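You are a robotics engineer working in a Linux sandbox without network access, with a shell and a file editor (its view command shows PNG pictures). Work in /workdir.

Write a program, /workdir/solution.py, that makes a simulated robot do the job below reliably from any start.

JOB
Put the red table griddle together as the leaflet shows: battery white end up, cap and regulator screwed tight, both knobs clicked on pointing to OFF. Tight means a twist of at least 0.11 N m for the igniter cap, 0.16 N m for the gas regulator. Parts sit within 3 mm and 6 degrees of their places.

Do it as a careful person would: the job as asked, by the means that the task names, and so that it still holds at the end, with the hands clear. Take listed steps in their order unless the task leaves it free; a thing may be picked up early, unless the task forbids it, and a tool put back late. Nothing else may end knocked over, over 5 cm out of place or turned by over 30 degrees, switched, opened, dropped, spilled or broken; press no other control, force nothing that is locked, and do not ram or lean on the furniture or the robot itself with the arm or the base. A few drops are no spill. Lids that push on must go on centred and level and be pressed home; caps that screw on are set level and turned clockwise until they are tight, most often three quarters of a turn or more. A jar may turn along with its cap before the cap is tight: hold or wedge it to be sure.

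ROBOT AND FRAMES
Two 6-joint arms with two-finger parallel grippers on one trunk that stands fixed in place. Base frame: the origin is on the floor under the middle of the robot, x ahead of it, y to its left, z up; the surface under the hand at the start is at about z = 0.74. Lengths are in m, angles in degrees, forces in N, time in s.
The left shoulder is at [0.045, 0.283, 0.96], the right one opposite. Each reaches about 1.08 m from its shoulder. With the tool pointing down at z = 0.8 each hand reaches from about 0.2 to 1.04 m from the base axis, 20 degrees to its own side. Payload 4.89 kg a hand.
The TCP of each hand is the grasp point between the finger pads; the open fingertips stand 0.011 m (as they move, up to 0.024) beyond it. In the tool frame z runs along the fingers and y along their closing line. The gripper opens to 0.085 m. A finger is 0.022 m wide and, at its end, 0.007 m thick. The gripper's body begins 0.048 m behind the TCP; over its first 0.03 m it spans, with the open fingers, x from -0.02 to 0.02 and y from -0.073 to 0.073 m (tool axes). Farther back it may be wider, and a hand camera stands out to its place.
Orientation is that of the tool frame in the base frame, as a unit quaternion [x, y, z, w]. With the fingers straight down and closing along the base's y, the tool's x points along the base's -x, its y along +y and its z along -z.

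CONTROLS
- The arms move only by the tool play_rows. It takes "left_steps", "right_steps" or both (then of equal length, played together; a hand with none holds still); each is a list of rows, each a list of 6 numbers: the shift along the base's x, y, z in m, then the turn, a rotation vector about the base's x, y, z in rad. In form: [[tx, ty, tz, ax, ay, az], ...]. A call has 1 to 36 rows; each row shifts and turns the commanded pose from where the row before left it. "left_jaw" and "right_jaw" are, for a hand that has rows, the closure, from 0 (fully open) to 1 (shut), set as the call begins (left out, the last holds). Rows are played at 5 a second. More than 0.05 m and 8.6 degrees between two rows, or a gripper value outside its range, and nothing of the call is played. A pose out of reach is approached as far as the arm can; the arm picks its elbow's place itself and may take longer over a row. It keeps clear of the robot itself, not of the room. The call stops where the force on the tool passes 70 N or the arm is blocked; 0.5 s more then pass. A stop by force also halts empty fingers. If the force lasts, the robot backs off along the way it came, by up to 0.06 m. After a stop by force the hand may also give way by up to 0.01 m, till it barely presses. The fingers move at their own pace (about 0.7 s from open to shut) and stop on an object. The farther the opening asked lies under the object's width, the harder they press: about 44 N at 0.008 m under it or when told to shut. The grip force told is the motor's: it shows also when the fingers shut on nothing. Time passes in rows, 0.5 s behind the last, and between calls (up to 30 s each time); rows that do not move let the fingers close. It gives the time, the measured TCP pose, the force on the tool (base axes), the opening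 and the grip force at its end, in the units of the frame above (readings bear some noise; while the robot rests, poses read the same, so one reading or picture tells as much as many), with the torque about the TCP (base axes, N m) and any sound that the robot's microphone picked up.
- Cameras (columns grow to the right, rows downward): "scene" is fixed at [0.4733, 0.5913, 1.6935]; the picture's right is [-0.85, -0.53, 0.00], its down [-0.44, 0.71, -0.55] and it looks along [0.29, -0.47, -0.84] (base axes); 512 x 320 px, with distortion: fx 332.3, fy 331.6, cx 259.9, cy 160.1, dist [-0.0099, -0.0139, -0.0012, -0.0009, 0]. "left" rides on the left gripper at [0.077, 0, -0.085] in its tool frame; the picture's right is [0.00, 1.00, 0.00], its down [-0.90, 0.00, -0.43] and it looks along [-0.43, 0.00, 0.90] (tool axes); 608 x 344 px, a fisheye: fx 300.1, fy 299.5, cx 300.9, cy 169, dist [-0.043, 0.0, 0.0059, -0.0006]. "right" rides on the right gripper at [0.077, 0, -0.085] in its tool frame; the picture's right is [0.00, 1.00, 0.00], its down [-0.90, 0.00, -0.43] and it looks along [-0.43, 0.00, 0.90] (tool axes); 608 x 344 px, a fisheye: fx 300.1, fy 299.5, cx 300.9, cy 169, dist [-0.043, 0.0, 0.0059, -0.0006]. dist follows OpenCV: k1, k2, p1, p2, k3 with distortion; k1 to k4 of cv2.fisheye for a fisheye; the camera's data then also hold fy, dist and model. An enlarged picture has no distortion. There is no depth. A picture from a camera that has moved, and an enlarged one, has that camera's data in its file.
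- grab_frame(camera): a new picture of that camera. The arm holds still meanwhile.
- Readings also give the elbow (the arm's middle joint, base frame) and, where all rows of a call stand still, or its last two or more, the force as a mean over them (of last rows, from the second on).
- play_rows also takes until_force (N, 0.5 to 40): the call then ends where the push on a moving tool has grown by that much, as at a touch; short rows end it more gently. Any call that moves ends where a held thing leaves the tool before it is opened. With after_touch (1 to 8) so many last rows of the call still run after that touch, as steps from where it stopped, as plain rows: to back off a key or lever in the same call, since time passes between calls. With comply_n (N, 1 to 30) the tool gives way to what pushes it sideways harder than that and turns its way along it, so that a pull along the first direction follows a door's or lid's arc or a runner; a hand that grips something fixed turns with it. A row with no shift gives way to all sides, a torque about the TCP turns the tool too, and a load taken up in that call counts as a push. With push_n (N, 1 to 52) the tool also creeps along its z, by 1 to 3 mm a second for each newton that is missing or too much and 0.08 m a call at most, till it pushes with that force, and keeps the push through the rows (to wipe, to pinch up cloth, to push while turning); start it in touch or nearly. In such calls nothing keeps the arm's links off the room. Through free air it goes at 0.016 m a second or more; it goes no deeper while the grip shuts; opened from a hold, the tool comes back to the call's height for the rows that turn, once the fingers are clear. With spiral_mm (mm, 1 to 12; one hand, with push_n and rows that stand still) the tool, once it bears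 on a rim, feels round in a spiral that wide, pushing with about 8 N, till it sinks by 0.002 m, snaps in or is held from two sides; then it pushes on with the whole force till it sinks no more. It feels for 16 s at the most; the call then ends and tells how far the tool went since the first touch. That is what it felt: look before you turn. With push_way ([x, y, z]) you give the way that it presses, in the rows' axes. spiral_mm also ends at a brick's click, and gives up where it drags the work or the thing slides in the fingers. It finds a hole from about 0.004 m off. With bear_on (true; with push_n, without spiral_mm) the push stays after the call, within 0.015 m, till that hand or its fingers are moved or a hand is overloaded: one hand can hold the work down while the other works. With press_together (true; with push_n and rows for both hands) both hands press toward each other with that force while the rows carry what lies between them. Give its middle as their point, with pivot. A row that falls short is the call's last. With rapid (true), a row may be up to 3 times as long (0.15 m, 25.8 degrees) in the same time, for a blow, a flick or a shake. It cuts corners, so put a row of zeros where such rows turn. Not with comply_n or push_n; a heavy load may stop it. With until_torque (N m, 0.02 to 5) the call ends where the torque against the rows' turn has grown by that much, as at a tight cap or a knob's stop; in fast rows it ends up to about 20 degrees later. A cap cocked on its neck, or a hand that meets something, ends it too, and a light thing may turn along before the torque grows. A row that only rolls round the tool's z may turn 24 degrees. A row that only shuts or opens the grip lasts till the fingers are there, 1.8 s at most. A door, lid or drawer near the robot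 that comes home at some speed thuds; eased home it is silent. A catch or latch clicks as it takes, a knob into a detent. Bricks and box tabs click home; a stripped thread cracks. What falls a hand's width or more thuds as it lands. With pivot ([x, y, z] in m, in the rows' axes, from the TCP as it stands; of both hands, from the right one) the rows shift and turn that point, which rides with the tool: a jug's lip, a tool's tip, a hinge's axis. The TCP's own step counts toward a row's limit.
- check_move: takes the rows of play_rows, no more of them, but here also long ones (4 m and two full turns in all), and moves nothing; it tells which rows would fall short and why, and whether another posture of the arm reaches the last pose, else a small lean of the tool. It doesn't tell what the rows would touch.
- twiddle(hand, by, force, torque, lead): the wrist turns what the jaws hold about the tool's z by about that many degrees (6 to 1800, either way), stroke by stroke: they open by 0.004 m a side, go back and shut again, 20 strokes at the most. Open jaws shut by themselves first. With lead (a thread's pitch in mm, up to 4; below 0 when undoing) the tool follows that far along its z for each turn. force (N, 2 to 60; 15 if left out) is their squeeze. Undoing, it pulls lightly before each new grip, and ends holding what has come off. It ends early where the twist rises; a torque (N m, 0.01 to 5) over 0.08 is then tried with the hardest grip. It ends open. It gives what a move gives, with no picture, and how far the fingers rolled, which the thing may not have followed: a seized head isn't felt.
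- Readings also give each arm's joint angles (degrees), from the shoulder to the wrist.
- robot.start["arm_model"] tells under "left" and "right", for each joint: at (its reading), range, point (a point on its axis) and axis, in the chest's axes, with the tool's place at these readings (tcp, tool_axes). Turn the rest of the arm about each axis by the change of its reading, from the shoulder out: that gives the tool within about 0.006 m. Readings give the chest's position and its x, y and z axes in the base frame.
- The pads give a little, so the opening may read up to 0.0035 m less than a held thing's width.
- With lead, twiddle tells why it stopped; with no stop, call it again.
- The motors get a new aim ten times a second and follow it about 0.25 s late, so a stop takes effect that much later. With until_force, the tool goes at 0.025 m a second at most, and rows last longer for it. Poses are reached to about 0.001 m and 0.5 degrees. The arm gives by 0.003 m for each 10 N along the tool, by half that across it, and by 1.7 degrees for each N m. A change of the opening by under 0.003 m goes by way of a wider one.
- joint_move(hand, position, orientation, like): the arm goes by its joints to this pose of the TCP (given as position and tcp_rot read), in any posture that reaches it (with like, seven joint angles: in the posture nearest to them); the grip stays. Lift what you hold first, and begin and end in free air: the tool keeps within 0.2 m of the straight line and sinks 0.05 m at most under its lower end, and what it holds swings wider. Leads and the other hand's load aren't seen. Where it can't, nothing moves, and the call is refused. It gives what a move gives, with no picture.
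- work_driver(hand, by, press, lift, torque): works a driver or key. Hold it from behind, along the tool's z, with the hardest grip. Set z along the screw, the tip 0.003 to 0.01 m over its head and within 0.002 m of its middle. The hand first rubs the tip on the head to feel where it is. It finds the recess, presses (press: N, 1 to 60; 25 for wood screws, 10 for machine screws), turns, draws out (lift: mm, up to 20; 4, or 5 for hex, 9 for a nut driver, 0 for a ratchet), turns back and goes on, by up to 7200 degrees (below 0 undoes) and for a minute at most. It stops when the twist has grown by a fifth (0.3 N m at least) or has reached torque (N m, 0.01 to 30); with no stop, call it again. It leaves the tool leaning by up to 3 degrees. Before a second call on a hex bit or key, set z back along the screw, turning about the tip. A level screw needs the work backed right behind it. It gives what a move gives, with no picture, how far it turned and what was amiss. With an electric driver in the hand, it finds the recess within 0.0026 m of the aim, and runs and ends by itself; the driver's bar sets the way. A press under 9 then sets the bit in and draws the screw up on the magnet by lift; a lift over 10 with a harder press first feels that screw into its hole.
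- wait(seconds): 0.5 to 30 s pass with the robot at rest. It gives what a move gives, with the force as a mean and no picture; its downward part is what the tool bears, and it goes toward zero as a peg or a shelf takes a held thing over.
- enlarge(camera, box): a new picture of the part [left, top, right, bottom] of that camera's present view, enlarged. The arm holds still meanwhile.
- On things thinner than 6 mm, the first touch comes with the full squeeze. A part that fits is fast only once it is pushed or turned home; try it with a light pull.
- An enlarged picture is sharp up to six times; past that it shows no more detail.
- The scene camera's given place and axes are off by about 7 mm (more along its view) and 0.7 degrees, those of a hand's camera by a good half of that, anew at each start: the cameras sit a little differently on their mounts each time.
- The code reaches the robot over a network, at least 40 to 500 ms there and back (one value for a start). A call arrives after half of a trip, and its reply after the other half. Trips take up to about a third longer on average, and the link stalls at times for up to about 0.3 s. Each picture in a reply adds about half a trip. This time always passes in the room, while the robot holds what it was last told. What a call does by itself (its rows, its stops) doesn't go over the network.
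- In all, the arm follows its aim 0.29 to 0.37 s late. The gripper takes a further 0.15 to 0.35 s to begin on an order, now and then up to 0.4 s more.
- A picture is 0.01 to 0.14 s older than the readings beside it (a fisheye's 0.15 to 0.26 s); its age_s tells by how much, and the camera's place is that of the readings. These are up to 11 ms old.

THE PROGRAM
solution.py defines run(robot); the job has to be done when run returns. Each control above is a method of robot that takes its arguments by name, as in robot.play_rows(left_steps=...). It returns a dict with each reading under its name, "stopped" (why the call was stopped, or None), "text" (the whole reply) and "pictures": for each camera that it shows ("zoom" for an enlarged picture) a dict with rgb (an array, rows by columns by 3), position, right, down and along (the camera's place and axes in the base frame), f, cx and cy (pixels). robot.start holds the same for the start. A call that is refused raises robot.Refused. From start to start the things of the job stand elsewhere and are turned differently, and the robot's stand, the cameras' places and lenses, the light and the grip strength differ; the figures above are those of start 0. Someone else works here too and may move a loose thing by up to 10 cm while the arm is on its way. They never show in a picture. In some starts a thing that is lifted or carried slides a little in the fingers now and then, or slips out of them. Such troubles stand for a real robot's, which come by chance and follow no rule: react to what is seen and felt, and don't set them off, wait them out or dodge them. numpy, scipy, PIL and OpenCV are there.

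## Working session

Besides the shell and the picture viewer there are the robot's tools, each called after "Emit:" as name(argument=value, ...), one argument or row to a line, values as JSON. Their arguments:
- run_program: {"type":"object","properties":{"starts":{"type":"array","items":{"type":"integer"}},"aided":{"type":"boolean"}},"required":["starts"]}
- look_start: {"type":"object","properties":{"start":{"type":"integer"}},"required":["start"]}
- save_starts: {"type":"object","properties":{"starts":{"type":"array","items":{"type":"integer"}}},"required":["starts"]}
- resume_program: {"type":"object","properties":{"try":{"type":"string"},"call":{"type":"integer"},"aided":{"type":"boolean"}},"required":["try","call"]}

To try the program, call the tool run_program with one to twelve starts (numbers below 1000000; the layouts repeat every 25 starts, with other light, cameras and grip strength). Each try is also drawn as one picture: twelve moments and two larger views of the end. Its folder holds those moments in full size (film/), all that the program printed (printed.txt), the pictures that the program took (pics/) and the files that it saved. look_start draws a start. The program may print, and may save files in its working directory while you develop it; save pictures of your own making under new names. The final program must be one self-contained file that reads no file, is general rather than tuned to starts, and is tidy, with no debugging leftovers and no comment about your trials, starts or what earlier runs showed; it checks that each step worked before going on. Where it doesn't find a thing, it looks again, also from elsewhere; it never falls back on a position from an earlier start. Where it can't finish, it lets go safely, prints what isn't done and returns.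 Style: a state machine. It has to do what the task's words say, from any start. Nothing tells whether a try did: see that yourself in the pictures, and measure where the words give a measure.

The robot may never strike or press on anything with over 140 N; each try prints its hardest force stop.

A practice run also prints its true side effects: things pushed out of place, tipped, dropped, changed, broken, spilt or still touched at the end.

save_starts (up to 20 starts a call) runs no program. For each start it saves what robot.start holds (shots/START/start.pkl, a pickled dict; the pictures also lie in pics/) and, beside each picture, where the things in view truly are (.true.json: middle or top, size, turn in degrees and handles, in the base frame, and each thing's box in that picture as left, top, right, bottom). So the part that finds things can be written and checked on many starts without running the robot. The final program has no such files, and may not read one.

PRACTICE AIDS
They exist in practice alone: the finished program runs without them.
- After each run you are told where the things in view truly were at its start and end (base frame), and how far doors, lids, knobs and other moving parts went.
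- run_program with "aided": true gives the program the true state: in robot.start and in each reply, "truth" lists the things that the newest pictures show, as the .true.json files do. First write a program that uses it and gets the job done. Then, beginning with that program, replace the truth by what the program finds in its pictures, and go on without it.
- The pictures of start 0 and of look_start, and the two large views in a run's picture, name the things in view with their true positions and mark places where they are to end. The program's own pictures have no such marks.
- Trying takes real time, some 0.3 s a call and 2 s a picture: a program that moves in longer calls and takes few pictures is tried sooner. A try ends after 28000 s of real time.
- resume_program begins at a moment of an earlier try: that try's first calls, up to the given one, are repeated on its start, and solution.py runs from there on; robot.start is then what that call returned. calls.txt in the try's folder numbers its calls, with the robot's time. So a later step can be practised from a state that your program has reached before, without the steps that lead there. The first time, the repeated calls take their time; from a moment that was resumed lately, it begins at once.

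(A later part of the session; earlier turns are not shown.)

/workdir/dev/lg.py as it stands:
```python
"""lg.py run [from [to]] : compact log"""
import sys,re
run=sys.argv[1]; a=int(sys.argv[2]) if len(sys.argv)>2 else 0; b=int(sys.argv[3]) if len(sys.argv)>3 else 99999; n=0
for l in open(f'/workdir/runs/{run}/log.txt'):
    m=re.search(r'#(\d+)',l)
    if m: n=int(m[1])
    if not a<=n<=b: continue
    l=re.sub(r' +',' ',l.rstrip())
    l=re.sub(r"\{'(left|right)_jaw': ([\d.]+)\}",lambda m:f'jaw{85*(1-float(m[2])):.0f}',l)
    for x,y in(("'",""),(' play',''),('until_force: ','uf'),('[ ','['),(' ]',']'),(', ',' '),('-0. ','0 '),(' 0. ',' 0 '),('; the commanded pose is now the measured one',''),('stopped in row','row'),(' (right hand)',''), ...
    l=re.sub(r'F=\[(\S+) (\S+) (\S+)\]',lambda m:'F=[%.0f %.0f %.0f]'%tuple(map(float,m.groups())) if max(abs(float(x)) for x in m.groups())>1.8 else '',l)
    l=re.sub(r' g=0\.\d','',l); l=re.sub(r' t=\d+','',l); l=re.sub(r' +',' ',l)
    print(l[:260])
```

```bash
cd /workdir/dev; python lg.py 026_start51 148 232 | cut -c1-230 | sed 's/the force on the tool changed.*along as[^R]*/*/' | grep -v "jaw85\|^ plan"
```

```text
 #148 look r
 confirm body m=0.87 d=[-0.3 -0.2 0 0 0 -0.1] at [805. 91. 740.] 0.3s
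 confirm knob m=0.84 d=[-0.4 0.4 0.1 1. 0.3 0.] at [672. 138. 788.] 0.2s
CHOOSE #148 knob
APPROACH #148 knob
 #149 r n=15 jaw60 p=[714.1 -314.7 847.] w=60.6
 #150 look r
 confirm knob m=0.90 d=[0.1 -0.1 0 0 0. -0.3] at [716. -314. 740.] 0.2s
APPROACH #150 knob
GRASP #150 knob
 #151 r n=1 jaw56 p=[714.3 -314. 846.5] w=56.5
 #152 r n=16 {uf6} p=[714.5 -313.8 768.3] w=56.5
 #153 look r
 confirm knob m=0.93 d=[0 0.2 0 0. 0 0.6] at [716. -314. 740.] 0.2s
 #154 r n=1 jaw0 p=[714.5 -313.7 768.3] w=35.1 g=26.4
CARRY #154 knob
 #155 r n=21 p=[669.1 50.8 879.9] w=35.1 g=26.9
AIM #155 knob
 #156 look r
 confirm body m=0.85 d=[0.3 0.1 0 0 0 0.1] at [805. 91. 740.] 0.9s
 confirm knob m=0.83 d=[-0.2 -0.1 0.2 -0.2 0.1 0.1] at [671. 51. 853.] 0.2s
SEAT #156 knob
 #157 r n=1 p=[669. 50.6 880.1] w=35.1 g=26.9
 #158 r n=10 {uf6} p=[669.5 50.6 829.7] w=35.1 g=27.1
 #159 r n=1 p=[668.9 49.9 831.1] w=35.1 g=26.5
 #160 r n=1 p=[669.6 50.4 830.7] w=35.1 g=27.0
 #161 r n=1 p=[669. 51.1 830.6] w=35.1 g=26.5
 #162 r n=1 p=[668.4 50.8 829.6] w=35.1 g=26.5
 #163 r n=9 {uf4} p=[669.2 50.4 816.4] w=35.1 g=26.7 [heard: snap "row 9: *
CLICK #163 knob
RELEASE #163 knob
 #164 r n=1 jaw45 p=[669.4 50.5 816.9] w=45.5 [heard: pop]
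 #165 r n=2 p=[669. 50.2 839.1] w=45.5
 #166 r n=1 jaw60 p=[669.2 50.2 866.9] w=60.3
CHECK #166 knob
 #167 look r
 confirm body m=0.88 d=[-0.4 0.1 0 0 0 0.] at [805. 91. 740.] 0.4s
 confirm knob m=0.78 d=[0.3 0 0.1 -4.7 2.1 -0.] at [671. 51. 788.] 0.3s
INSPECT #167 knob
 #169 look r
 #171 look r
 #173 look r
 confirm body m=0.88 d=[0.4 -0.2 0.1 0 0 -0.1] at [805. 91. 740.] 1.1s
 confirm knob m=0.82 d=[-0.3 0.5 -1.2 1.6 0.3 0.1] at [671. 52. 787.] 2.0s
!!! TROUBLE the knob does not sit in its place
RECOVER #173 knob
 #175 r n=2 p=[680.4 7.5 926.] w=85.2
LOOK_AROUND #175 knob
 #177 look r
 #179 look r
 #181 look r
 confirm body m=0.86 d=[0 0.1 0.1 0 0 0.] at [805. 91. 740.] 1.1s
 huntT knob m=0.28 at [674. 51. 810.] up [0. 0 -1.] 6.2s
 huntT knob m=0.46 at [726. 1. 783.] up [-0.81 0.41 -0.41] 19.8s
 huntT knob m=0.51 at [836. -30. 769.] up [0.24 0.87 0.43] 13.4s
CHOOSE #181 knob
LOOK_AROUND #181 knob
 #183 look r
 #185 look r
 #187 look r
 confirm body m=0.88 d=[0. 0.2 -0.2 0 0 0.1] at [805. 91. 740.] 1.1s
 huntT knob m=0.27 at [676. 138. 810.] up [0. 0 -1.] 7.5s
 huntT knob m=0.43 at [673. 46. 808.] up [0.77 0.25 0.59] 7.6s
 huntT knob m=0.60 at [854. 201. 801.] up [-0.99 -0.03 -0.11] 14.9s
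 huntT knob m=0.52 at [857. 203. 798.] up [-0.99 -0.02 0.12] 13.5s
 huntT knob m=0.61 at [854. 202. 800.] up [-1. 0 0.] 13.8s
 huntT knob m=0.53 at [859. 202. 795.] up [-0.64 0.7 -0.32] 13.5s
CHOOSE #187 knob
LOOK_AROUND #187 knob
 #189 look r
 #191 look r
 #193 look r
 confirm body m=0.86 d=[-0.2 -0.2 0.2 0 0. -0.] at [805. 91. 740.] 0.7s
 huntT knob m=0.29 at [674. 51. 809.] up [0 0 -1.] 6.0s
 huntT knob m=0.26 at [676. 137. 809.] up [0. 0 -1.] 6.5s
 huntT knob m=0.42 at [728. -2. 787.] up [-0.55 -0.11 -0.83] 13.9s
 huntT knob m=0.42 at [722. -2. 774.] up [-1. 0 -0.] 14.7s
 huntT knob m=0.45 at [722. 3. 774.] up [-1. 0 -0.] 14.8s
 huntT knob m=0.41 at [722. -8. 774.] up [-1. 0 -0.] 14.4s
 huntT knob m=0.41 at [729. -3. 786.] up [0.03 -0.56 -0.83] 12.4s
 huntT knob m=0.43 at [783. 161. 809.] up [-1. 0 -0.] 10.0s
CHOOSE #193 knob
APPROACH #193 knob
APPROACH #193 body slide body
 #194 r n=16 p=[538.4 -560. 1041.4] w=85.2
 #195 l n=14 jaw60 p=[717.3 92.6 882.4] w=60.6
 #196 look l
 confirm body m=0.90 d=[-1.3 -1.2 0.1 0 0 -0.] at [803. 90. 740.] 0.3s
APPROACH #196 body slide body
GRASP #196 body slide body
 #197 l n=1 jaw23 p=[715.8 93.4 882.8] w=23.4
 #198 l n=13 {uf6} p=[714.6 91.9 818.3] w=23.4
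 #199 look l
 confirm body m=0.84 d=[0 -0.3 0 0. 0 -0.] at [803. 90. 740.] 1.0s
 #200 l n=1 jaw0 p=[715.1 92. 818.5] F=[3 0 1] w=2.8 g=23.5
SLIDE #200 body slide body
 #201 l n=6 {uf35} p=[723.2 91.5 817.7] F=[8 -2 -0] w=2.8 g=23.0 ["row 6: *
 #202 l n=1 jaw13 p=[723.3 91.5 817.7] w=12.6
 #203 l n=3 p=[720.3 92.4 852.5] w=12.6
 #204 l n=1 jaw60 p=[720.1 92.5 881.] w=60.4
 #205 look l
 confirm body m=0.89 d=[-0.1 -0.2 0.1 0 0 -0.] at [811. 89. 740.] 0.2s
CHOOSE #205 body slide body
APPROACH #205 knob
APPROACH #205 body slide body
 #206 l n=1 jaw60 p=[723.1 92.2 883.1] w=60.4
 #207 look l
 confirm body m=0.88 d=[-0.1 0.2 0 0 0 -0.] at [811. 89. 740.] 0.3s
APPROACH #207 body slide body
GRASP #207 body slide body
 #208 l n=1 jaw23 p=[723.2 92.2 883.2] w=23.0
 #209 l n=13 {uf6} p=[722.8 92.4 818.] w=23.0
 #210 look l
 confirm body m=0.87 d=[0.1 -0.2 0 0 0 0.1] at [811. 89. 740.] 0.3s
 #211 l n=1 jaw0 p=[723. 92.4 818.2] w=3.0 g=23.1
SLIDE #211 body slide body
 #212 l n=6 {uf35} p=[734.3 91.7 817.3] F=[8 -3 -0] w=2.7 g=23.1 ["row 6: *
 #213 l n=1 jaw13 p=[734.3 91.7 817.3] w=13.0
 #214 l n=3 p=[730.3 92.3 852.9] w=13.0
 #215 l n=1 jaw60 p=[730.8 92.3 881.2] w=60.6
 #216 look l
 confirm body m=0.85 d=[-0.3 -0.4 0 0 0 -0.3] at [822. 88. 740.] 0.3s
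CHOOSE #216 body slide body
APPROACH #216 knob
APPROACH #216 body slide body
 #217 l n=1 jaw60 p=[735. 91.5 883.3] w=60.6
 #218 look l
 confirm body m=0.86 d=[0.1 0 0 0. 0 -0.] at [822. 88. 740.] 0.3s
APPROACH #218 body slide body
GRASP #218 body slide body
 #219 l n=1 jaw23 p=[734.8 91.6 883.6] w=23.4
 #220 l n=14 {uf6} p=[733.2 92.3 817.9] w=23.4
 #221 look l
 confirm body m=0.80 d=[-0.1 -0.1 0 0 0 0.1] at [822. 88. 740.] 0.8s
 #222 l n=1 jaw0 p=[734.2 92.2 818.2] F=[3 -1 0] w=3.4 g=22.7
SLIDE #222 body slide body
 #223 l n=6 {uf35} p=[753. 91. 817.3] F=[-17 1 2] w=2.7 g=23.0
 #224 l n=1 jaw13 p=[752.9 91. 817.3] w=12.9
 #225 l n=3 p=[759.8 91.5 853.3] w=12.9
 #226 l n=1 jaw60 p=[759.4 91.4 880.9] w=60.5
 #227 look l
 confirm body m=0.84 d=[-0.5 -0.5 0.1 0 0 -0.6] at [841. 87. 740.] 0.8s
CHOOSE #227 body slide body
APPROACH #227 knob
 #228 l n=13 jaw60 p=[670.1 51.9 870.4] w=60.5
 #229 look l
 confirm knob m=0.76 d=[36. -1.6 0.1 0 0 -3.6] at [706. 49. 788.] 0.4s
APPROACH #229 knob
 #230 l n=6 jaw60 p=[703.9 49.9 868.9] w=60.5
 #231 look l
 confirm knob m=0.79 d=[0.7 -0.1 0 0. 0 -0.2] at [707. 49. 788.] 0.3s
APPROACH #231 knob
GRASP #231 knob
 #232 l n=1 jaw56 p=[704.6 49.1 869.1] w=56.2
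```

```bash
cd /workdir/dev; python lg.py 026_start61 116 196 | cut -c1-230 | sed 's/the force on the tool changed.*along as[^R]*/*/' | grep -v "jaw85\|^ plan\|look [lr]$" | grep -v "^APPROACH\|^GRASP\|^CARRY\|jaw60\|jaw5[0-9]"
```

```text
 #116 r n=1 p=[733.2 -248. 767.9] w=56.4
 #117 r n=1 jaw0 p=[733.2 -248. 767.7] w=35.1 g=36.9
 #118 r n=22 p=[690.8 126.6 879.4] w=35.1 g=36.3
AIM #118 knob
 confirm body m=0.84 d=[-0.4 -0.8 0.1 0 0 -0.] at [823. 80. 740.] 0.8s
 confirm knob m=0.85 d=[0.3 -0.2 0.3 -0.3 -0.4 0.] at [691. 125. 852.] 0.2s
SEAT #119 knob
 #120 r n=1 p=[691. 126.6 879.4] w=35.1 g=36.5
 #121 r n=10 {uf6} p=[691.7 126.1 830.1] w=35.1 g=36.9
 #122 r n=1 p=[690.8 126.3 829.7] w=35.1 g=37.0
 #123 r n=1 p=[691.4 128.3 830.] w=35.1 g=37.3
 #124 r n=1 p=[690.2 127.4 831.] w=35.1 g=36.7
 #125 r n=1 p=[691.2 126.8 829.8] w=35.1 g=36.9
 #126 r n=9 {uf4} p=[690.9 127.2 815.8] F=[-0 -0 -2] w=35.1 g=36.8 [heard: snap "row 9: *
CLICK #126 knob
RELEASE #126 knob
 #127 r n=1 jaw45 p=[690.8 126.2 815.9] w=45.3 [heard: pop]
 #128 r n=2 p=[691.1 126.2 839.1] w=45.3
CHECK #129 knob
 confirm body m=0.85 d=[-0.2 0.6 0.1 0 0 0.] at [822. 80. 740.] 0.3s
 confirm knob m=0.80 d=[0.1 -0.2 0.1 1.9 1.1 -0.] at [690. 125. 788.] 0.2s
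INSPECT #130 knob
 confirm body m=0.84 d=[0.4 -0.1 0.1 0 0 -0.] at [823. 80. 741.] 2.2s
 confirm knob m=0.81 d=[-0.3 -0.1 -0.7 0 -0.5 -0.5] at [690. 125. 788.] 1.8s
!!! TROUBLE the knob does not sit in its place
RECOVER #136 knob
 #138 r n=2 p=[683.4 172.2 924.7] w=85.0
LOOK_AROUND #138 knob
 confirm body m=0.87 d=[0.1 0.3 -0.2 0 0 0.1] at [823. 80. 740.] 1.0s
 confirm guard block m=0.88 d=[-0.2 -0.9 0 0. 0 -0.1] at [965. 380. 740.] 0.7s
 huntT knob m=0.34 at [692. 119. 806.] up [0.52 -0.19 -0.83] 8.3s
 huntT knob m=0.59 at [871. 196. 796.] up [-0.98 -0.1 0.16] 19.1s
 huntT knob m=0.59 at [868. 192. 802.] up [-1. 0 -0.] 13.4s
CHOOSE #144 knob
 #145 r n=15 p=[540.2 -559.9 1042.6] F=[-0 -0 2] w=85.0
 confirm knob m=0.74 d=[1.1 2. 0 0 0 -0.2] at [691. 128. 788.] 0.3s
 #149 l n=12 {uf6} p=[691.3 127.1 814.8] w=56.3
 confirm knob m=0.57 d=[-0.3 -0.3 0 0 0 -0.3] at [691. 127. 788.] 0.4s
 #151 l n=1 jaw0 p=[691.2 127. 815.1] w=34.6 g=37.0
 #152 l n=4 p=[691.3 124.8 848.5] w=34.6 g=36.7
AIM #152 knob
 confirm body m=0.86 d=[0.7 1.8 0.3 0 0 0.] at [824. 82. 741.] 0.3s
 confirm knob m=0.84 d=[0.1 0 1.8 -0.1 -0.3 0.] at [691. 125. 823.] 0.2s
SEAT #153 knob
 #154 l n=1 p=[691.6 126.9 848.1] w=34.6 g=36.4
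 #155 l n=4 {uf6} p=[691.5 126.7 828.4] w=34.6 g=37.5
 #156 l n=9 {uf4} p=[691.5 127.1 813.7] w=34.6 g=36.5 [heard: snap "row 9: *
CLICK #156 knob
RELEASE #156 knob
 #157 l n=1 jaw44 p=[691.3 127.1 814.9] w=44.4 [heard: pop]
 #158 l n=2 p=[691.6 127.3 838.5] w=44.4
CHECK #159 knob
 confirm body m=0.88 d=[-0.3 -0.3 0.2 0 0 -0.1] at [823. 82. 741.] 0.4s
 confirm knob m=0.86 d=[-0.5 0.2 0 1.2 5. -0.] at [691. 128. 789.] 0.2s
INSPECT #160 knob
 confirm body m=0.85 d=[0.2 0.3 -0.3 0 0 0.1] at [823. 82. 740.] 2.0s
 confirm knob m=0.81 d=[-0.6 0.1 -1. -0.6 0.4 -0.2] at [691. 128. 787.] 1.5s
!!! TROUBLE the knob does not sit in its place
RECOVER #166 knob
 #168 l n=2 p=[666. 163.4 926.4] w=85.0
LOOK_AROUND #168 knob
 confirm body m=0.84 d=[0.1 0.1 0.1 0 0. 0.1] at [824. 82. 741.] 2.2s
 confirm cooking plate m=0.59 d=[-0.1 0.4 0.1 0 0 0.1] at [716. 454. 740.] 1.9s
 huntT knob m=0.28 at [695. 128. 810.] up [0. 0 -1.] 7.7s
 huntT knob m=0.59 at [871. 197. 802.] up [-0.42 -0.89 -0.16] 15.5s
 huntT knob m=0.63 at [875. 195. 801.] up [-0.94 0.34 0.03] 14.5s
CHOOSE #174 knob
 confirm knob m=0.77 d=[0.1 -0.2 0 0 0 0.2] at [691. 128. 788.] 0.4s
 #178 l n=11 {uf6} p=[690.6 128.3 814.7] w=56.2
 confirm knob m=0.62 d=[0 0 0 0 0 -0.3] at [691. 128. 788.] 0.4s
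 #180 l n=1 jaw0 p=[690.6 127.6 814.7] F=[-1 -2 -0] w=34.6 g=37.1
 #181 l n=4 p=[691. 128.1 847.2] w=34.6 g=37.3
AIM #181 knob
 confirm body m=0.89 d=[-0.2 -0.5 0.1 0 0 -0.1] at [823. 82. 741.] 0.3s
 confirm knob m=0.86 d=[0.6 -0.2 1.3 -0.1 -0.4 0.] at [692. 128. 822.] 0.2s
SEAT #182 knob
 #183 l n=1 p=[690.4 126.5 847.3] w=34.6 g=37.3
 #184 l n=4 {uf6} p=[689.9 127.7 829.1] w=34.6 g=36.8
 #185 l n=1 p=[690.9 127.4 828.] w=34.6 g=36.9
 #186 l n=9 {uf4} p=[690.8 127.3 813.7] w=34.6 g=36.5 [heard: snap "row 9: *
CLICK #186 knob
RELEASE #186 knob
 #187 l n=1 jaw44 p=[691.8 126.9 814.6] w=44.4
 #188 l n=3 p=[691.7 126.8 837.9] w=44.4
CHECK #189 knob
 confirm body m=0.87 d=[-0.1 0.2 0.1 0 0 -0.1] at [823. 82. 741.] 0.4s
 confirm knob m=0.86 d=[-0.4 0.3 0.1 1.8 1.2 0.] at [691. 128. 789.] 0.2s
CHOOSE #190 knob
 #191 l n=11 p=[538.9 557.6 1040.1] w=60.7
 confirm knob m=0.91 d=[0.2 0.1 0 0. 0 -0.9] at [888. -304. 740.] 0.2s
 #195 r n=16 {uf6} p=[889.7 -301.7 765.1] w=56.5
 confirm knob m=0.86 d=[-0.2 0.3 0.1 0 0 0.5] at [888. -303. 740.] 0.2s
```

```bash
cd /workdir/runs; for f in 02[2-6]*/log.txt; do awk -v f=$f '/^RELEASE.*knob/{getline n; print substr(f,1,12), prev; print "            ", n} /#[0-9]+ t=/{prev=$0}' $f; done | sed -e 's/the force on the tool changed.*/*/' -e 's/  */ /g' -e 's/ t=[0-9]*//' -e "s/{'[a-z]*_jaw': [0-9.]*}//" -e "s/{'until_force': 4}/uf4/" -e 's/ play n=[0-9]*//' -e 's/w=[0-9.]*//' | paste - - | cut -c1-220
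```

```text
022_start1/l #190 r {'push_n': 8, 'spiral_mm': 3, 'push_way': [0, 0, -1]} p=[680.5 138.6 816.1] F=[-0.1, 0.9, 0.0]  g=36.5 ['the right tool went since the first touch: [-0.0011, 0.0, -0.0101]', 'heard: snap', 'stopped in
022_start1/l #210 r {'push_n': 8, 'spiral_mm': 3, 'push_way': [0, 0, -1]} p=[678.6 52.6 815.1] F=[0.4, -0.2, 1.0]  g=35.7 ['the right tool went since the first touch: [0.0005, 0.0002, -0.0008]', 'heard: snap', 'stopped i
022_start2/l #162 r uf4 p=[683.1 122.9 821.9] F=[1.3, 0.7, -0.6]  g=24.8 ['heard: snap', "stopped in row 9 (right hand): *	 #163 r  p=[682.9 121.9 822.7] F=[0.8, -0.6, -0.4]  g=0.0 
022_start2/l #177 r uf4 p=[685.4 37.1 815.6] F=[-2.1, 1.9, -1.4]  g=24.8 ['heard: snap', "stopped in row 10 (right hand): *	 #178 r  p=[685.7 35.9 816.9] F=[0.0, 0.3, 0.1]  g=0.1 
023_start4/l #125 r {'push_n': 8, 'spiral_mm': 3, 'push_way': [0, 0, -1]} p=[656. 114.9 814.9] F=[0.2, 0.1, 1.1]  g=19.8 ['the right tool went since the first touch: [-0.0005, -0.0002, -0.0008]', 'heard: snap', 'stopped 
023_start4/l #144 r uf4 p=[659.6 29.2 813.5] F=[0.1, 1.0, 0.9]  g=19.8 ['heard: snap', "stopped in row 10 (right hand): *	 #145 r  p=[660.7 28.7 814.3] F=[-0.6, 0.1, 0.0]  g=0.0 
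023_start5/l #168 r uf4 p=[679.5 137.1 812.4] F=[2.1, 1.7, -2.2]  g=28.8 ['heard: snap', "stopped in row 9 (right hand): *	 #169 r  p=[679.5 137.1 812.4] F=[-0.4, 0.6, 0.9]  g=0.1 
023_start5/l #186 r uf4 p=[677.7 50.9 814.7] F=[0.7, -0.4, -0.1]  g=28.5 ['heard: snap', "stopped in row 10 (right hand): *	 #187 r  p=[676.8 51.9 814.8] F=[-0.2, 0.3, -0.8]  g=0.0 
023_start6/l #143 r uf4 p=[669.8 117. 814.4] F=[0.9, 0.4, -1.0]  g=34.6 ['heard: snap', "stopped in row 10 (right hand): *	 #144 r  p=[670. 117.2 814.7] F=[0.1, -0.1, -0.4]  g=0.2 ['heard: pop']
023_start6/l #173 l uf4 p=[671.2 116.4 811.8] F=[0.4, 1.6, -2.8]  g=34.3 ['heard: snap', "stopped in row 9 (left hand): *	 #174 l  p=[671.3 116.4 812.4] F=[-0.4, 0.0, -0.3]  g=0.1 
023_start6/l #189 r uf4 p=[671.6 31.1 815.2] F=[-0.2, -0.1, 0.5]  g=34.6 ['heard: snap', "stopped in row 10 (right hand): *	 #190 r  p=[670.6 30.6 815.3] F=[-0.2, -0.1, -0.6]  g=0.1 
023_start7/l #183 r {'push_n': 8, 'spiral_mm': 3, 'push_way': [0, 0, -1]} p=[669. 137.2 815.4] F=[0.3, 0.0, 1.5]  g=44.3 ['the right tool went since the first touch: [0.0004, -0.0005, -0.01]', 'heard: snap', 'stopped in 
023_start7/l #202 r uf4 p=[667.6 51.2 815.7] F=[1.4, -0.8, -1.0]  g=44.0 ['heard: snap', "stopped in row 9 (right hand): *	 #203 r  p=[666.8 51.9 816.7] F=[0.4, 0.8, 0.3]  g=0.1 
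026_start50/ #155 r uf4 p=[675.7 111.5 815.8] F=[-3.3, 1.7, 0.2]  g=25.6 ['heard: snap', "stopped in row 10 (right hand): *	 #156 r  p=[675.7 111.5 815.8] F=[0.0, -0.5, 0.6]  g=0.1 
026_start50/ #173 r uf4 p=[678.8 25.8 814.2] F=[-0.6, -1.2, -0.9]  g=26.0 ['heard: snap', "stopped in row 9 (right hand): *	 #174 r  p=[679.1 25.9 815.3] F=[0.3, 0.2, 0.0]  g=0.0 
026_start51/ #144 r uf4 p=[671.2 137. 814.3] F=[-1.3, 0.7, -0.9]  g=26.8 ['heard: snap', "stopped in row 9 (right hand): *	 #145 r  p=[671.5 137. 814.8] F=[-1.1, -0.2, 0.4]  g=0.0 
026_start51/ #163 r uf4 p=[669.2 50.4 816.4] F=[1.5, -0.7, -1.6]  g=26.7 ['heard: snap', "stopped in row 9 (right hand): *	 #164 r  p=[669.4 50.5 816.9] F=[-0.8, -0.1, 0.0]  g=0.1 ['heard: pop']
026_start52/ #151 r uf4 p=[674.4 123.5 814.4] F=[-0.2, 1.5, -0.2]  g=44.4 ['heard: snap', "stopped in row 10 (right hand): *	 #152 r  p=[674.5 123.6 814.3] F=[-0.3, -0.7, 0.0]  g=0.2 
026_start52/ #183 r uf4 p=[675.8 37.3 815.9] F=[-0.4, -0.7, -2.4]  g=45.0 ['heard: snap', "stopped in row 9 (right hand): *	 #184 r  p=[676.1 37.3 816.4] F=[-1.1, 1.4, -0.1]  g=0.1 
026_start53/ #161 r uf4 p=[671.7 134.8 814.5] F=[-0.3, 3.4, -1.8]  g=39.5 ['heard: snap', "stopped in row 10 (right hand): *	 #162 r  p=[672.2 134. 815.9] F=[0.6, 0.8, -0.9]  g=0.0 
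026_start53/ #180 r uf4 p=[676.1 48.6 814.9] F=[0.7, 0.8, -2.3]  g=39.5 ['heard: snap', "stopped in row 9 (right hand): *	 #181 r  p=[676. 48.8 815.9] F=[0.1, -0.5, -0.7]  g=0.0 
026_start55/ #121 r uf4 p=[677.6 136.7 815.9] F=[-1.3, 0.0, -0.3]  g=32.6 ['heard: snap', "stopped in row 9 (right hand): *	 #122 r  p=[678. 136.9 816.5] F=[0.3, 0.4, 0.4]  g=0.0 
026_start55/ #137 r uf4 p=[676.8 51.2 816. ] F=[-0.4, -1.6, -2.4]  g=33.0 ['heard: snap', "stopped in row 10 (right hand): *	 #138 r  p=[677.2 51.4 816.9] F=[0.6, -0.1, 0.5]  g=0.0 
026_start58/ #136 r uf4 p=[674.8 135.8 815.7] F=[1.4, 2.7, -1.4]  g=29.7 ['heard: snap', "stopped in row 9 (right hand): *	 #137 r  p=[674.9 135.6 816.7] F=[-0.3, -0.2, 0.3]  g=0.0 
026_start58/ #156 r {'push_n': 8, 'push_way': [0, 0, -1]} p=[665.3 49.6 815.2] F=[-3.8, -4.3, 8.3]  g=29.9 ['heard: snap']	 #157 r  p=[665.3 49.6 815.2] F=[0.2, 0.0, 0.2]  g=0.1 
026_start59/ #139 r uf4 p=[666.7 152.9 815. ] F=[-0.1, -0.4, -2.0]  g=23.0 ['heard: snap', "stopped in row 10 (right hand): *	 #140 r  p=[667.4 153.9 816.6] F=[0.2, 0.1, -0.1]  g=0.0 
026_start59/ #156 r uf4 p=[663.6 66.5 815.8] F=[-0.4, 0.2, -0.9]  g=23.0 ['heard: snap', "stopped in row 9 (right hand): *	 #157 r  p=[664.4 66.2 816.7] F=[-0.1, -0.3, -0.2]  g=0.1 
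026_start61/ #126 r uf4 p=[690.9 127.2 815.8] F=[-0.5, -0.2, -2.2]  g=36.8 ['heard: snap', "stopped in row 9 (right hand): *	 #127 r  p=[690.8 126.2 815.9] F=[-0.2, -1.1, 0.5]  g=0.1 ['heard: pop']
026_start61/ #156 l uf4 p=[691.5 127.1 813.7] F=[1.8, -0.6, -1.6]  g=36.5 ['heard: snap', "stopped in row 9 (left hand): *	 #157 l  p=[691.3 127.1 814.9] F=[-0.5, 0.9, 1.2]  g=0.0 ['heard: pop']
026_start61/ #186 l uf4 p=[690.8 127.3 813.7] F=[-1.4, -0.3, -1.1]  g=36.5 ['heard: snap', "stopped in row 9 (left hand): *	 #187 l  p=[691.8 126.9 814.6] F=[0.2, 0.3, -0.9]  g=0.0 
026_start61/ #208 r {'push_n': 8, 'spiral_mm': 3, 'push_way': [0, 0, -1]} p=[689.7 41. 815.5] F=[0.4, -0.6, 1.4]  g=37.2 ['the right tool went since the first touch: [-0.0002, -0.0004, -0.0008]', 'heard: snap', 'stopped 
```

```bash
cd /workdir/dev; python lg.py 026_start58 160 212 | cut -c1-200 | sed 's/the force on the tool changed.*along as[^R]*/*/' | grep -v "jaw85\|look [lr]$" | grep -v "^GRASP\|^CARRY\|jaw5[0-9]" | head -64;  python lg.py 026_start61 303 343 | cut -c1-300 | grep -v "look [lr]$" | grep -v "confirm [bi]" | head -50
```

```text
 confirm body m=0.84 d=[-0.5 0 0.1 0 0 0.1] at [801. 77. 740.] 1.1s
 confirm knob m=0.87 d=[-0.1 0.1 0.2 0.9 0.2 0.] at [664. 49. 788.] 0.2s
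CHOOSE #160 knob
APPROACH #160 body slide body
 #161 r n=17 p=[540. -559.7 1040.3] w=60.4
 #162 l n=14 jaw60 p=[712.2 83.2 882.5] w=60.2
 confirm body m=0.82 d=[1.3 1.3 0 0. 0 0.] at [802. 78. 740.] 0.7s
 plan SLIDE [l w3+20 c1.4 lean0 hd-96 at[713. 86. 818.]] -> [l w3+9 c1.4 lean0 hd-96 at[699. 88. 818.]] 1.2s
APPROACH #163 body slide body
 plan SLIDE [l w3+20 c1.4 lean0 hd-96 at[714. 88. 818.]] -> [l w3+9 c1.4 lean0 hd-96 at[701. 89. 818.]] 0.0s
 #164 l n=1 jaw23 p=[715. 87.3 883.1] w=23.0
 #165 l n=14 {uf6} p=[714.2 87.8 817.6] w=23.0
 confirm body m=0.57 d=[-0.3 -0.4 0 0 0 -0.2] at [802. 78. 740.] 1.0s
 #167 l n=1 jaw0 p=[714.7 87.6 817.6] F=[3 -1 0] w=2.7 g=25.7
SLIDE #167 body slide body
 #168 l n=3 {uf35} p=[704.2 89.5 818.] F=[15 -3 0] w=2.7 g=26.0
 #169 l n=1 jaw13 p=[704.2 89.5 818.] w=12.7
 #170 l n=3 p=[699.7 89.5 851.] w=12.7
 #171 l n=1 jaw60 p=[699.4 90.4 880.1] w=60.4
 confirm body m=0.83 d=[-0.2 1.5 0.1 0 0 0.2] at [792. 81. 740.] 0.7s
CHOOSE #172 body slide body
APPROACH #172 short guard slide guard block
 #173 l n=9 jaw60 p=[927.7 394.3 857.5] w=60.4
 confirm guard block m=0.94 d=[0.7 -0.7 0.5 0 0 -0.1] at [966. 400. 741.] 0.3s
 confirm short guard m=0.98 d=[0.1 0.2 0 0.4 0.1 -0.] at [927. 395. 747.] 0.2s
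 plan SLIDE [l w3+20 c1.1 lean0 hd-82 at[926. 395. 809.]] -> [l w3+9 c1.1 lean0 hd-82 at[876. 388. 809.]] 1.0s
APPROACH #174 short guard slide guard block
 plan SLIDE [l w3+20 c1.2 lean0 hd-82 at[927. 394. 810.]] -> [l w3+9 c1.2 lean0 hd-82 at[877. 387. 810.]] 0.1s
 #175 l n=1 jaw23 p=[927.3 392.6 857.3] w=23.5
 #176 l n=10 {uf6} p=[926.1 394. 811.2] w=23.5
 confirm short guard m=0.97 d=[0 0.2 0.1 0.1 0 -0.] at [927. 395. 747.] 0.2s
 #178 l n=1 jaw0 p=[926.2 394. 811.5] w=2.7 g=25.4
SLIDE #178 short guard slide guard block
 #179 l n=11 {uf35} p=[876.6 386.8 811.5] w=3.1 g=25.0
 #180 l n=1 jaw13 p=[875.4 387.3 811.4] w=12.9
 #181 l n=2 p=[875.8 387.2 829.1] w=12.9
 #182 l n=1 jaw60 p=[876. 387.1 857.8] w=60.5
 confirm guard block m=0.67 d=[-0.7 0.1 0 0. 0 -0.2] at [916. 393. 741.] 0.7s
CHOOSE #183 short guard slide guard block
APPROACH #183 long guard
 #184 l n=2 jaw60 p=[956. 397.9 858.7] w=60.5
 confirm guard block m=0.62 d=[-0.5 0 -0.1 0 0 0.3] at [915. 393. 741.] 0.7s
 confirm long guard m=0.93 d=[0.8 -0.3 0 -0.2 3. 0.1] at [956. 398. 747.] 0.2s
 plan SEAT [l w3+20 c1.1 lean0 hd-82 at[956. 398. 810.]] -> [l w3+9 c2.0 lean0 hd-96 at[891. 106. 837.]] 1.5s
APPROACH #185 long guard
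!!! TROUBLE no way to take the long guard
 plan none 1.0s
RECOVER #185 long guard
 #186 l n=1 jaw71 p=[956.3 397.9 859.5] w=70.3
 #187 l n=2 p=[955. 397.2 883.8] w=70.3
LOOK_AROUND #187 long guard
 confirm cooking plate m=0.66 d=[0.3 0.6 0.1 0 0 -0.1] at [710. 452. 740.] 1.3s
 confirm guard block m=0.66 d=[-0.4 0 -0.2 0 0 0.1] at [915. 392. 740.] 1.6s
CHOOSE #193 long guard
APPROACH #193 short guard slide guard block
 #194 l n=30 jaw60 p=[874.2 385.9 860.3] w=60.4
 confirm guard block m=0.63 d=[1.1 0.1 0 0. 0 0.] at [916. 393. 740.] 0.8s
 confirm short guard m=0.93 d=[0.1 0.3 0 0.1 -0.9 0.1] at [876. 388. 746.] 0.3s
 plan SLIDE [l w3+20 c1.1 lean0 hd-82 at[875. 387. 810.]] -> [l w3+9 c1.1 lean0 hd-82 at[856. 384. 810.]] 1.6s
APPROACH #195 short guard slide guard block
 plan SLIDE [l w3+20 c1.3 lean1 hd-82 at[876. 387. 810.]] -> [l w3+9 c1.3 lean1 hd-82 at[856. 384. 810.]] 0.1s
 #196 l n=1 jaw23 p=[874.4 386.8 860.1] w=23.0
 #197 l n=11 {uf6} p=[875.9 385.2 809.7] w=23.0
 confirm short guard m=0.97 d=[0.2 0 0.1 -0.1 0.1 -0.] at [877. 388. 746.] 0.2s
 confirm short guard m=0.96 d=[-0.4 0.3 0 -0.4 3.1 0.] at [805. 230. 774.] 0.2s
CHOOSE #303 short guard
APPROACH #303 drip cup
 #304 l n=11 p=[540. 562.5 1038.7] w=60.0
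 #305 r n=13 jaw60 p=[1009.6 -300.1 846.4] w=60.1
 confirm drip cup m=0.18 d=[10.6 -10.5 0 0. 0 2.8] at [1010. -274. 739.] 0.3s
!!! TROUBLE the drip cup is not where it was
 plan SEAT [r w3+20 c2.1 lean23 hd36 at[1004. -296. 791.]] -> [r w3+9 c2.0 lean23 hd-1 at[912. -44. 818.]] 1.1s
RECOVER #306 drip cup
 #307 r n=1 jaw70 p=[1010. -299. 846.6] w=69.9
 #308 r n=2 p=[1008.8 -299.2 871.9] w=70.3
LOOK_AROUND #308 drip cup
 #309 r n=10 jaw85 p=[958.7 -229.1 897.4] w=85.1
 #311 r n=15 jaw85 p=[998.7 -277.6 906.8] w=85.1
 #313 r n=15 jaw85 p=[975. -317.2 897.9] w=85.1
 confirm drip cup m=0.19 d=[27.1 -11.6 0 0 0 4.3] at [1024. -265. 739.] 1.0s
 hunt drip cup m=0.87 at [1064. -295. 759.] up [0 0 1.] 3.6s
 huntT drip cup m=0.91 at [1063. -295. 761.] up [0 0 1.] 15.1s
CHOOSE #314 drip cup
APPROACH #314 drip cup
 #315 r n=20 jaw60 p=[980.3 -312.3 891.5] w=60.1 [right hand out of reach approached as far as the arm can: row 3 (row 3: joint 3 at its end (1 is at the shoulder); short by 0.004 m and 3.0 degrees)]
!!! TROUBLE the right hand fell short: out of reach
 plan SEAT [r w3+20 c2.5 lean23 hd36 at[1037. -283. 792.]] -> [r w3+9 c3.8 lean23 hd-1 at[907. 6. 818.]] 0.2s
RECOVER #315 drip cup
 #316 r n=1 jaw70 p=[979.9 -311.9 891.7] w=70.0
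 #317 r n=2 p=[966.6 -312.7 915.9] w=70.0
LOOK_AROUND #317 drip cup
 #318 r n=3 jaw85 p=[1021.9 -344.2 894.9] w=85.2
 #320 r n=15 jaw85 p=[1033. -282.9 901.9] w=85.2
 #322 r n=15 jaw85 p=[1012.3 -272.8 895.6] w=85.2 [right hand out of reach approached as far as the arm can: row 9 (row 9: joint 3 at its end (1 is at the shoulder); short by 0.002 m and 7.0 degrees)]
!!! TROUBLE the right hand fell short: out of reach
RECOVER #322 drip cup
 #323 r n=1 jaw85 p=[1012.3 -272.9 895.7] w=85.2
 #324 r n=2 p=[998.2 -273.4 920.8] w=85.2
LOOK_AROUND #324 drip cup
 #325 r n=2 jaw85 p=[1020.8 -257. 896.8] w=85.2
 #327 r n=15 jaw85 p=[1022.2 -277.7 898.] w=85.2 [right hand out of reach approached as far as the arm can: row 6 (row 6: joint 3 at its end (1 is at the shoulder); short by 0.005 m and 7.0 degrees)]
!!! TROUBLE the right hand fell short: out of reach
RECOVER #327 drip cup
 #328 r n=1 jaw85 p=[1022.2 -277.6 898.1] w=85.2
 #329 r n=2 p=[1008.4 -276.7 924.3] w=85.2
LOOK_AROUND #329 drip cup
 #330 r n=9 jaw85 p=[1002.6 -256.3 890.] w=85.2
 #332 r n=15 jaw85 p=[1037.7 -304.2 904.2] w=85.2
 #334 r n=15 jaw85 p=[1026.4 -318.9 899.9] w=85.2 [right hand out of reach approached as far as the arm can: row 7 (row 7: joint 3 at its end (1 is at the shoulder); short by 0.003 m and 7.0 degrees)]
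!!! TROUBLE the right hand fell short: out of reach
RECOVER #334 drip cup
 #335 r n=1 jaw85 p=[1026.6 -319. 900.] w=85.2
 #336 r n=2 p=[1013.1 -322.9 925.] w=85.2
LOOK_AROUND #336 drip cup
```

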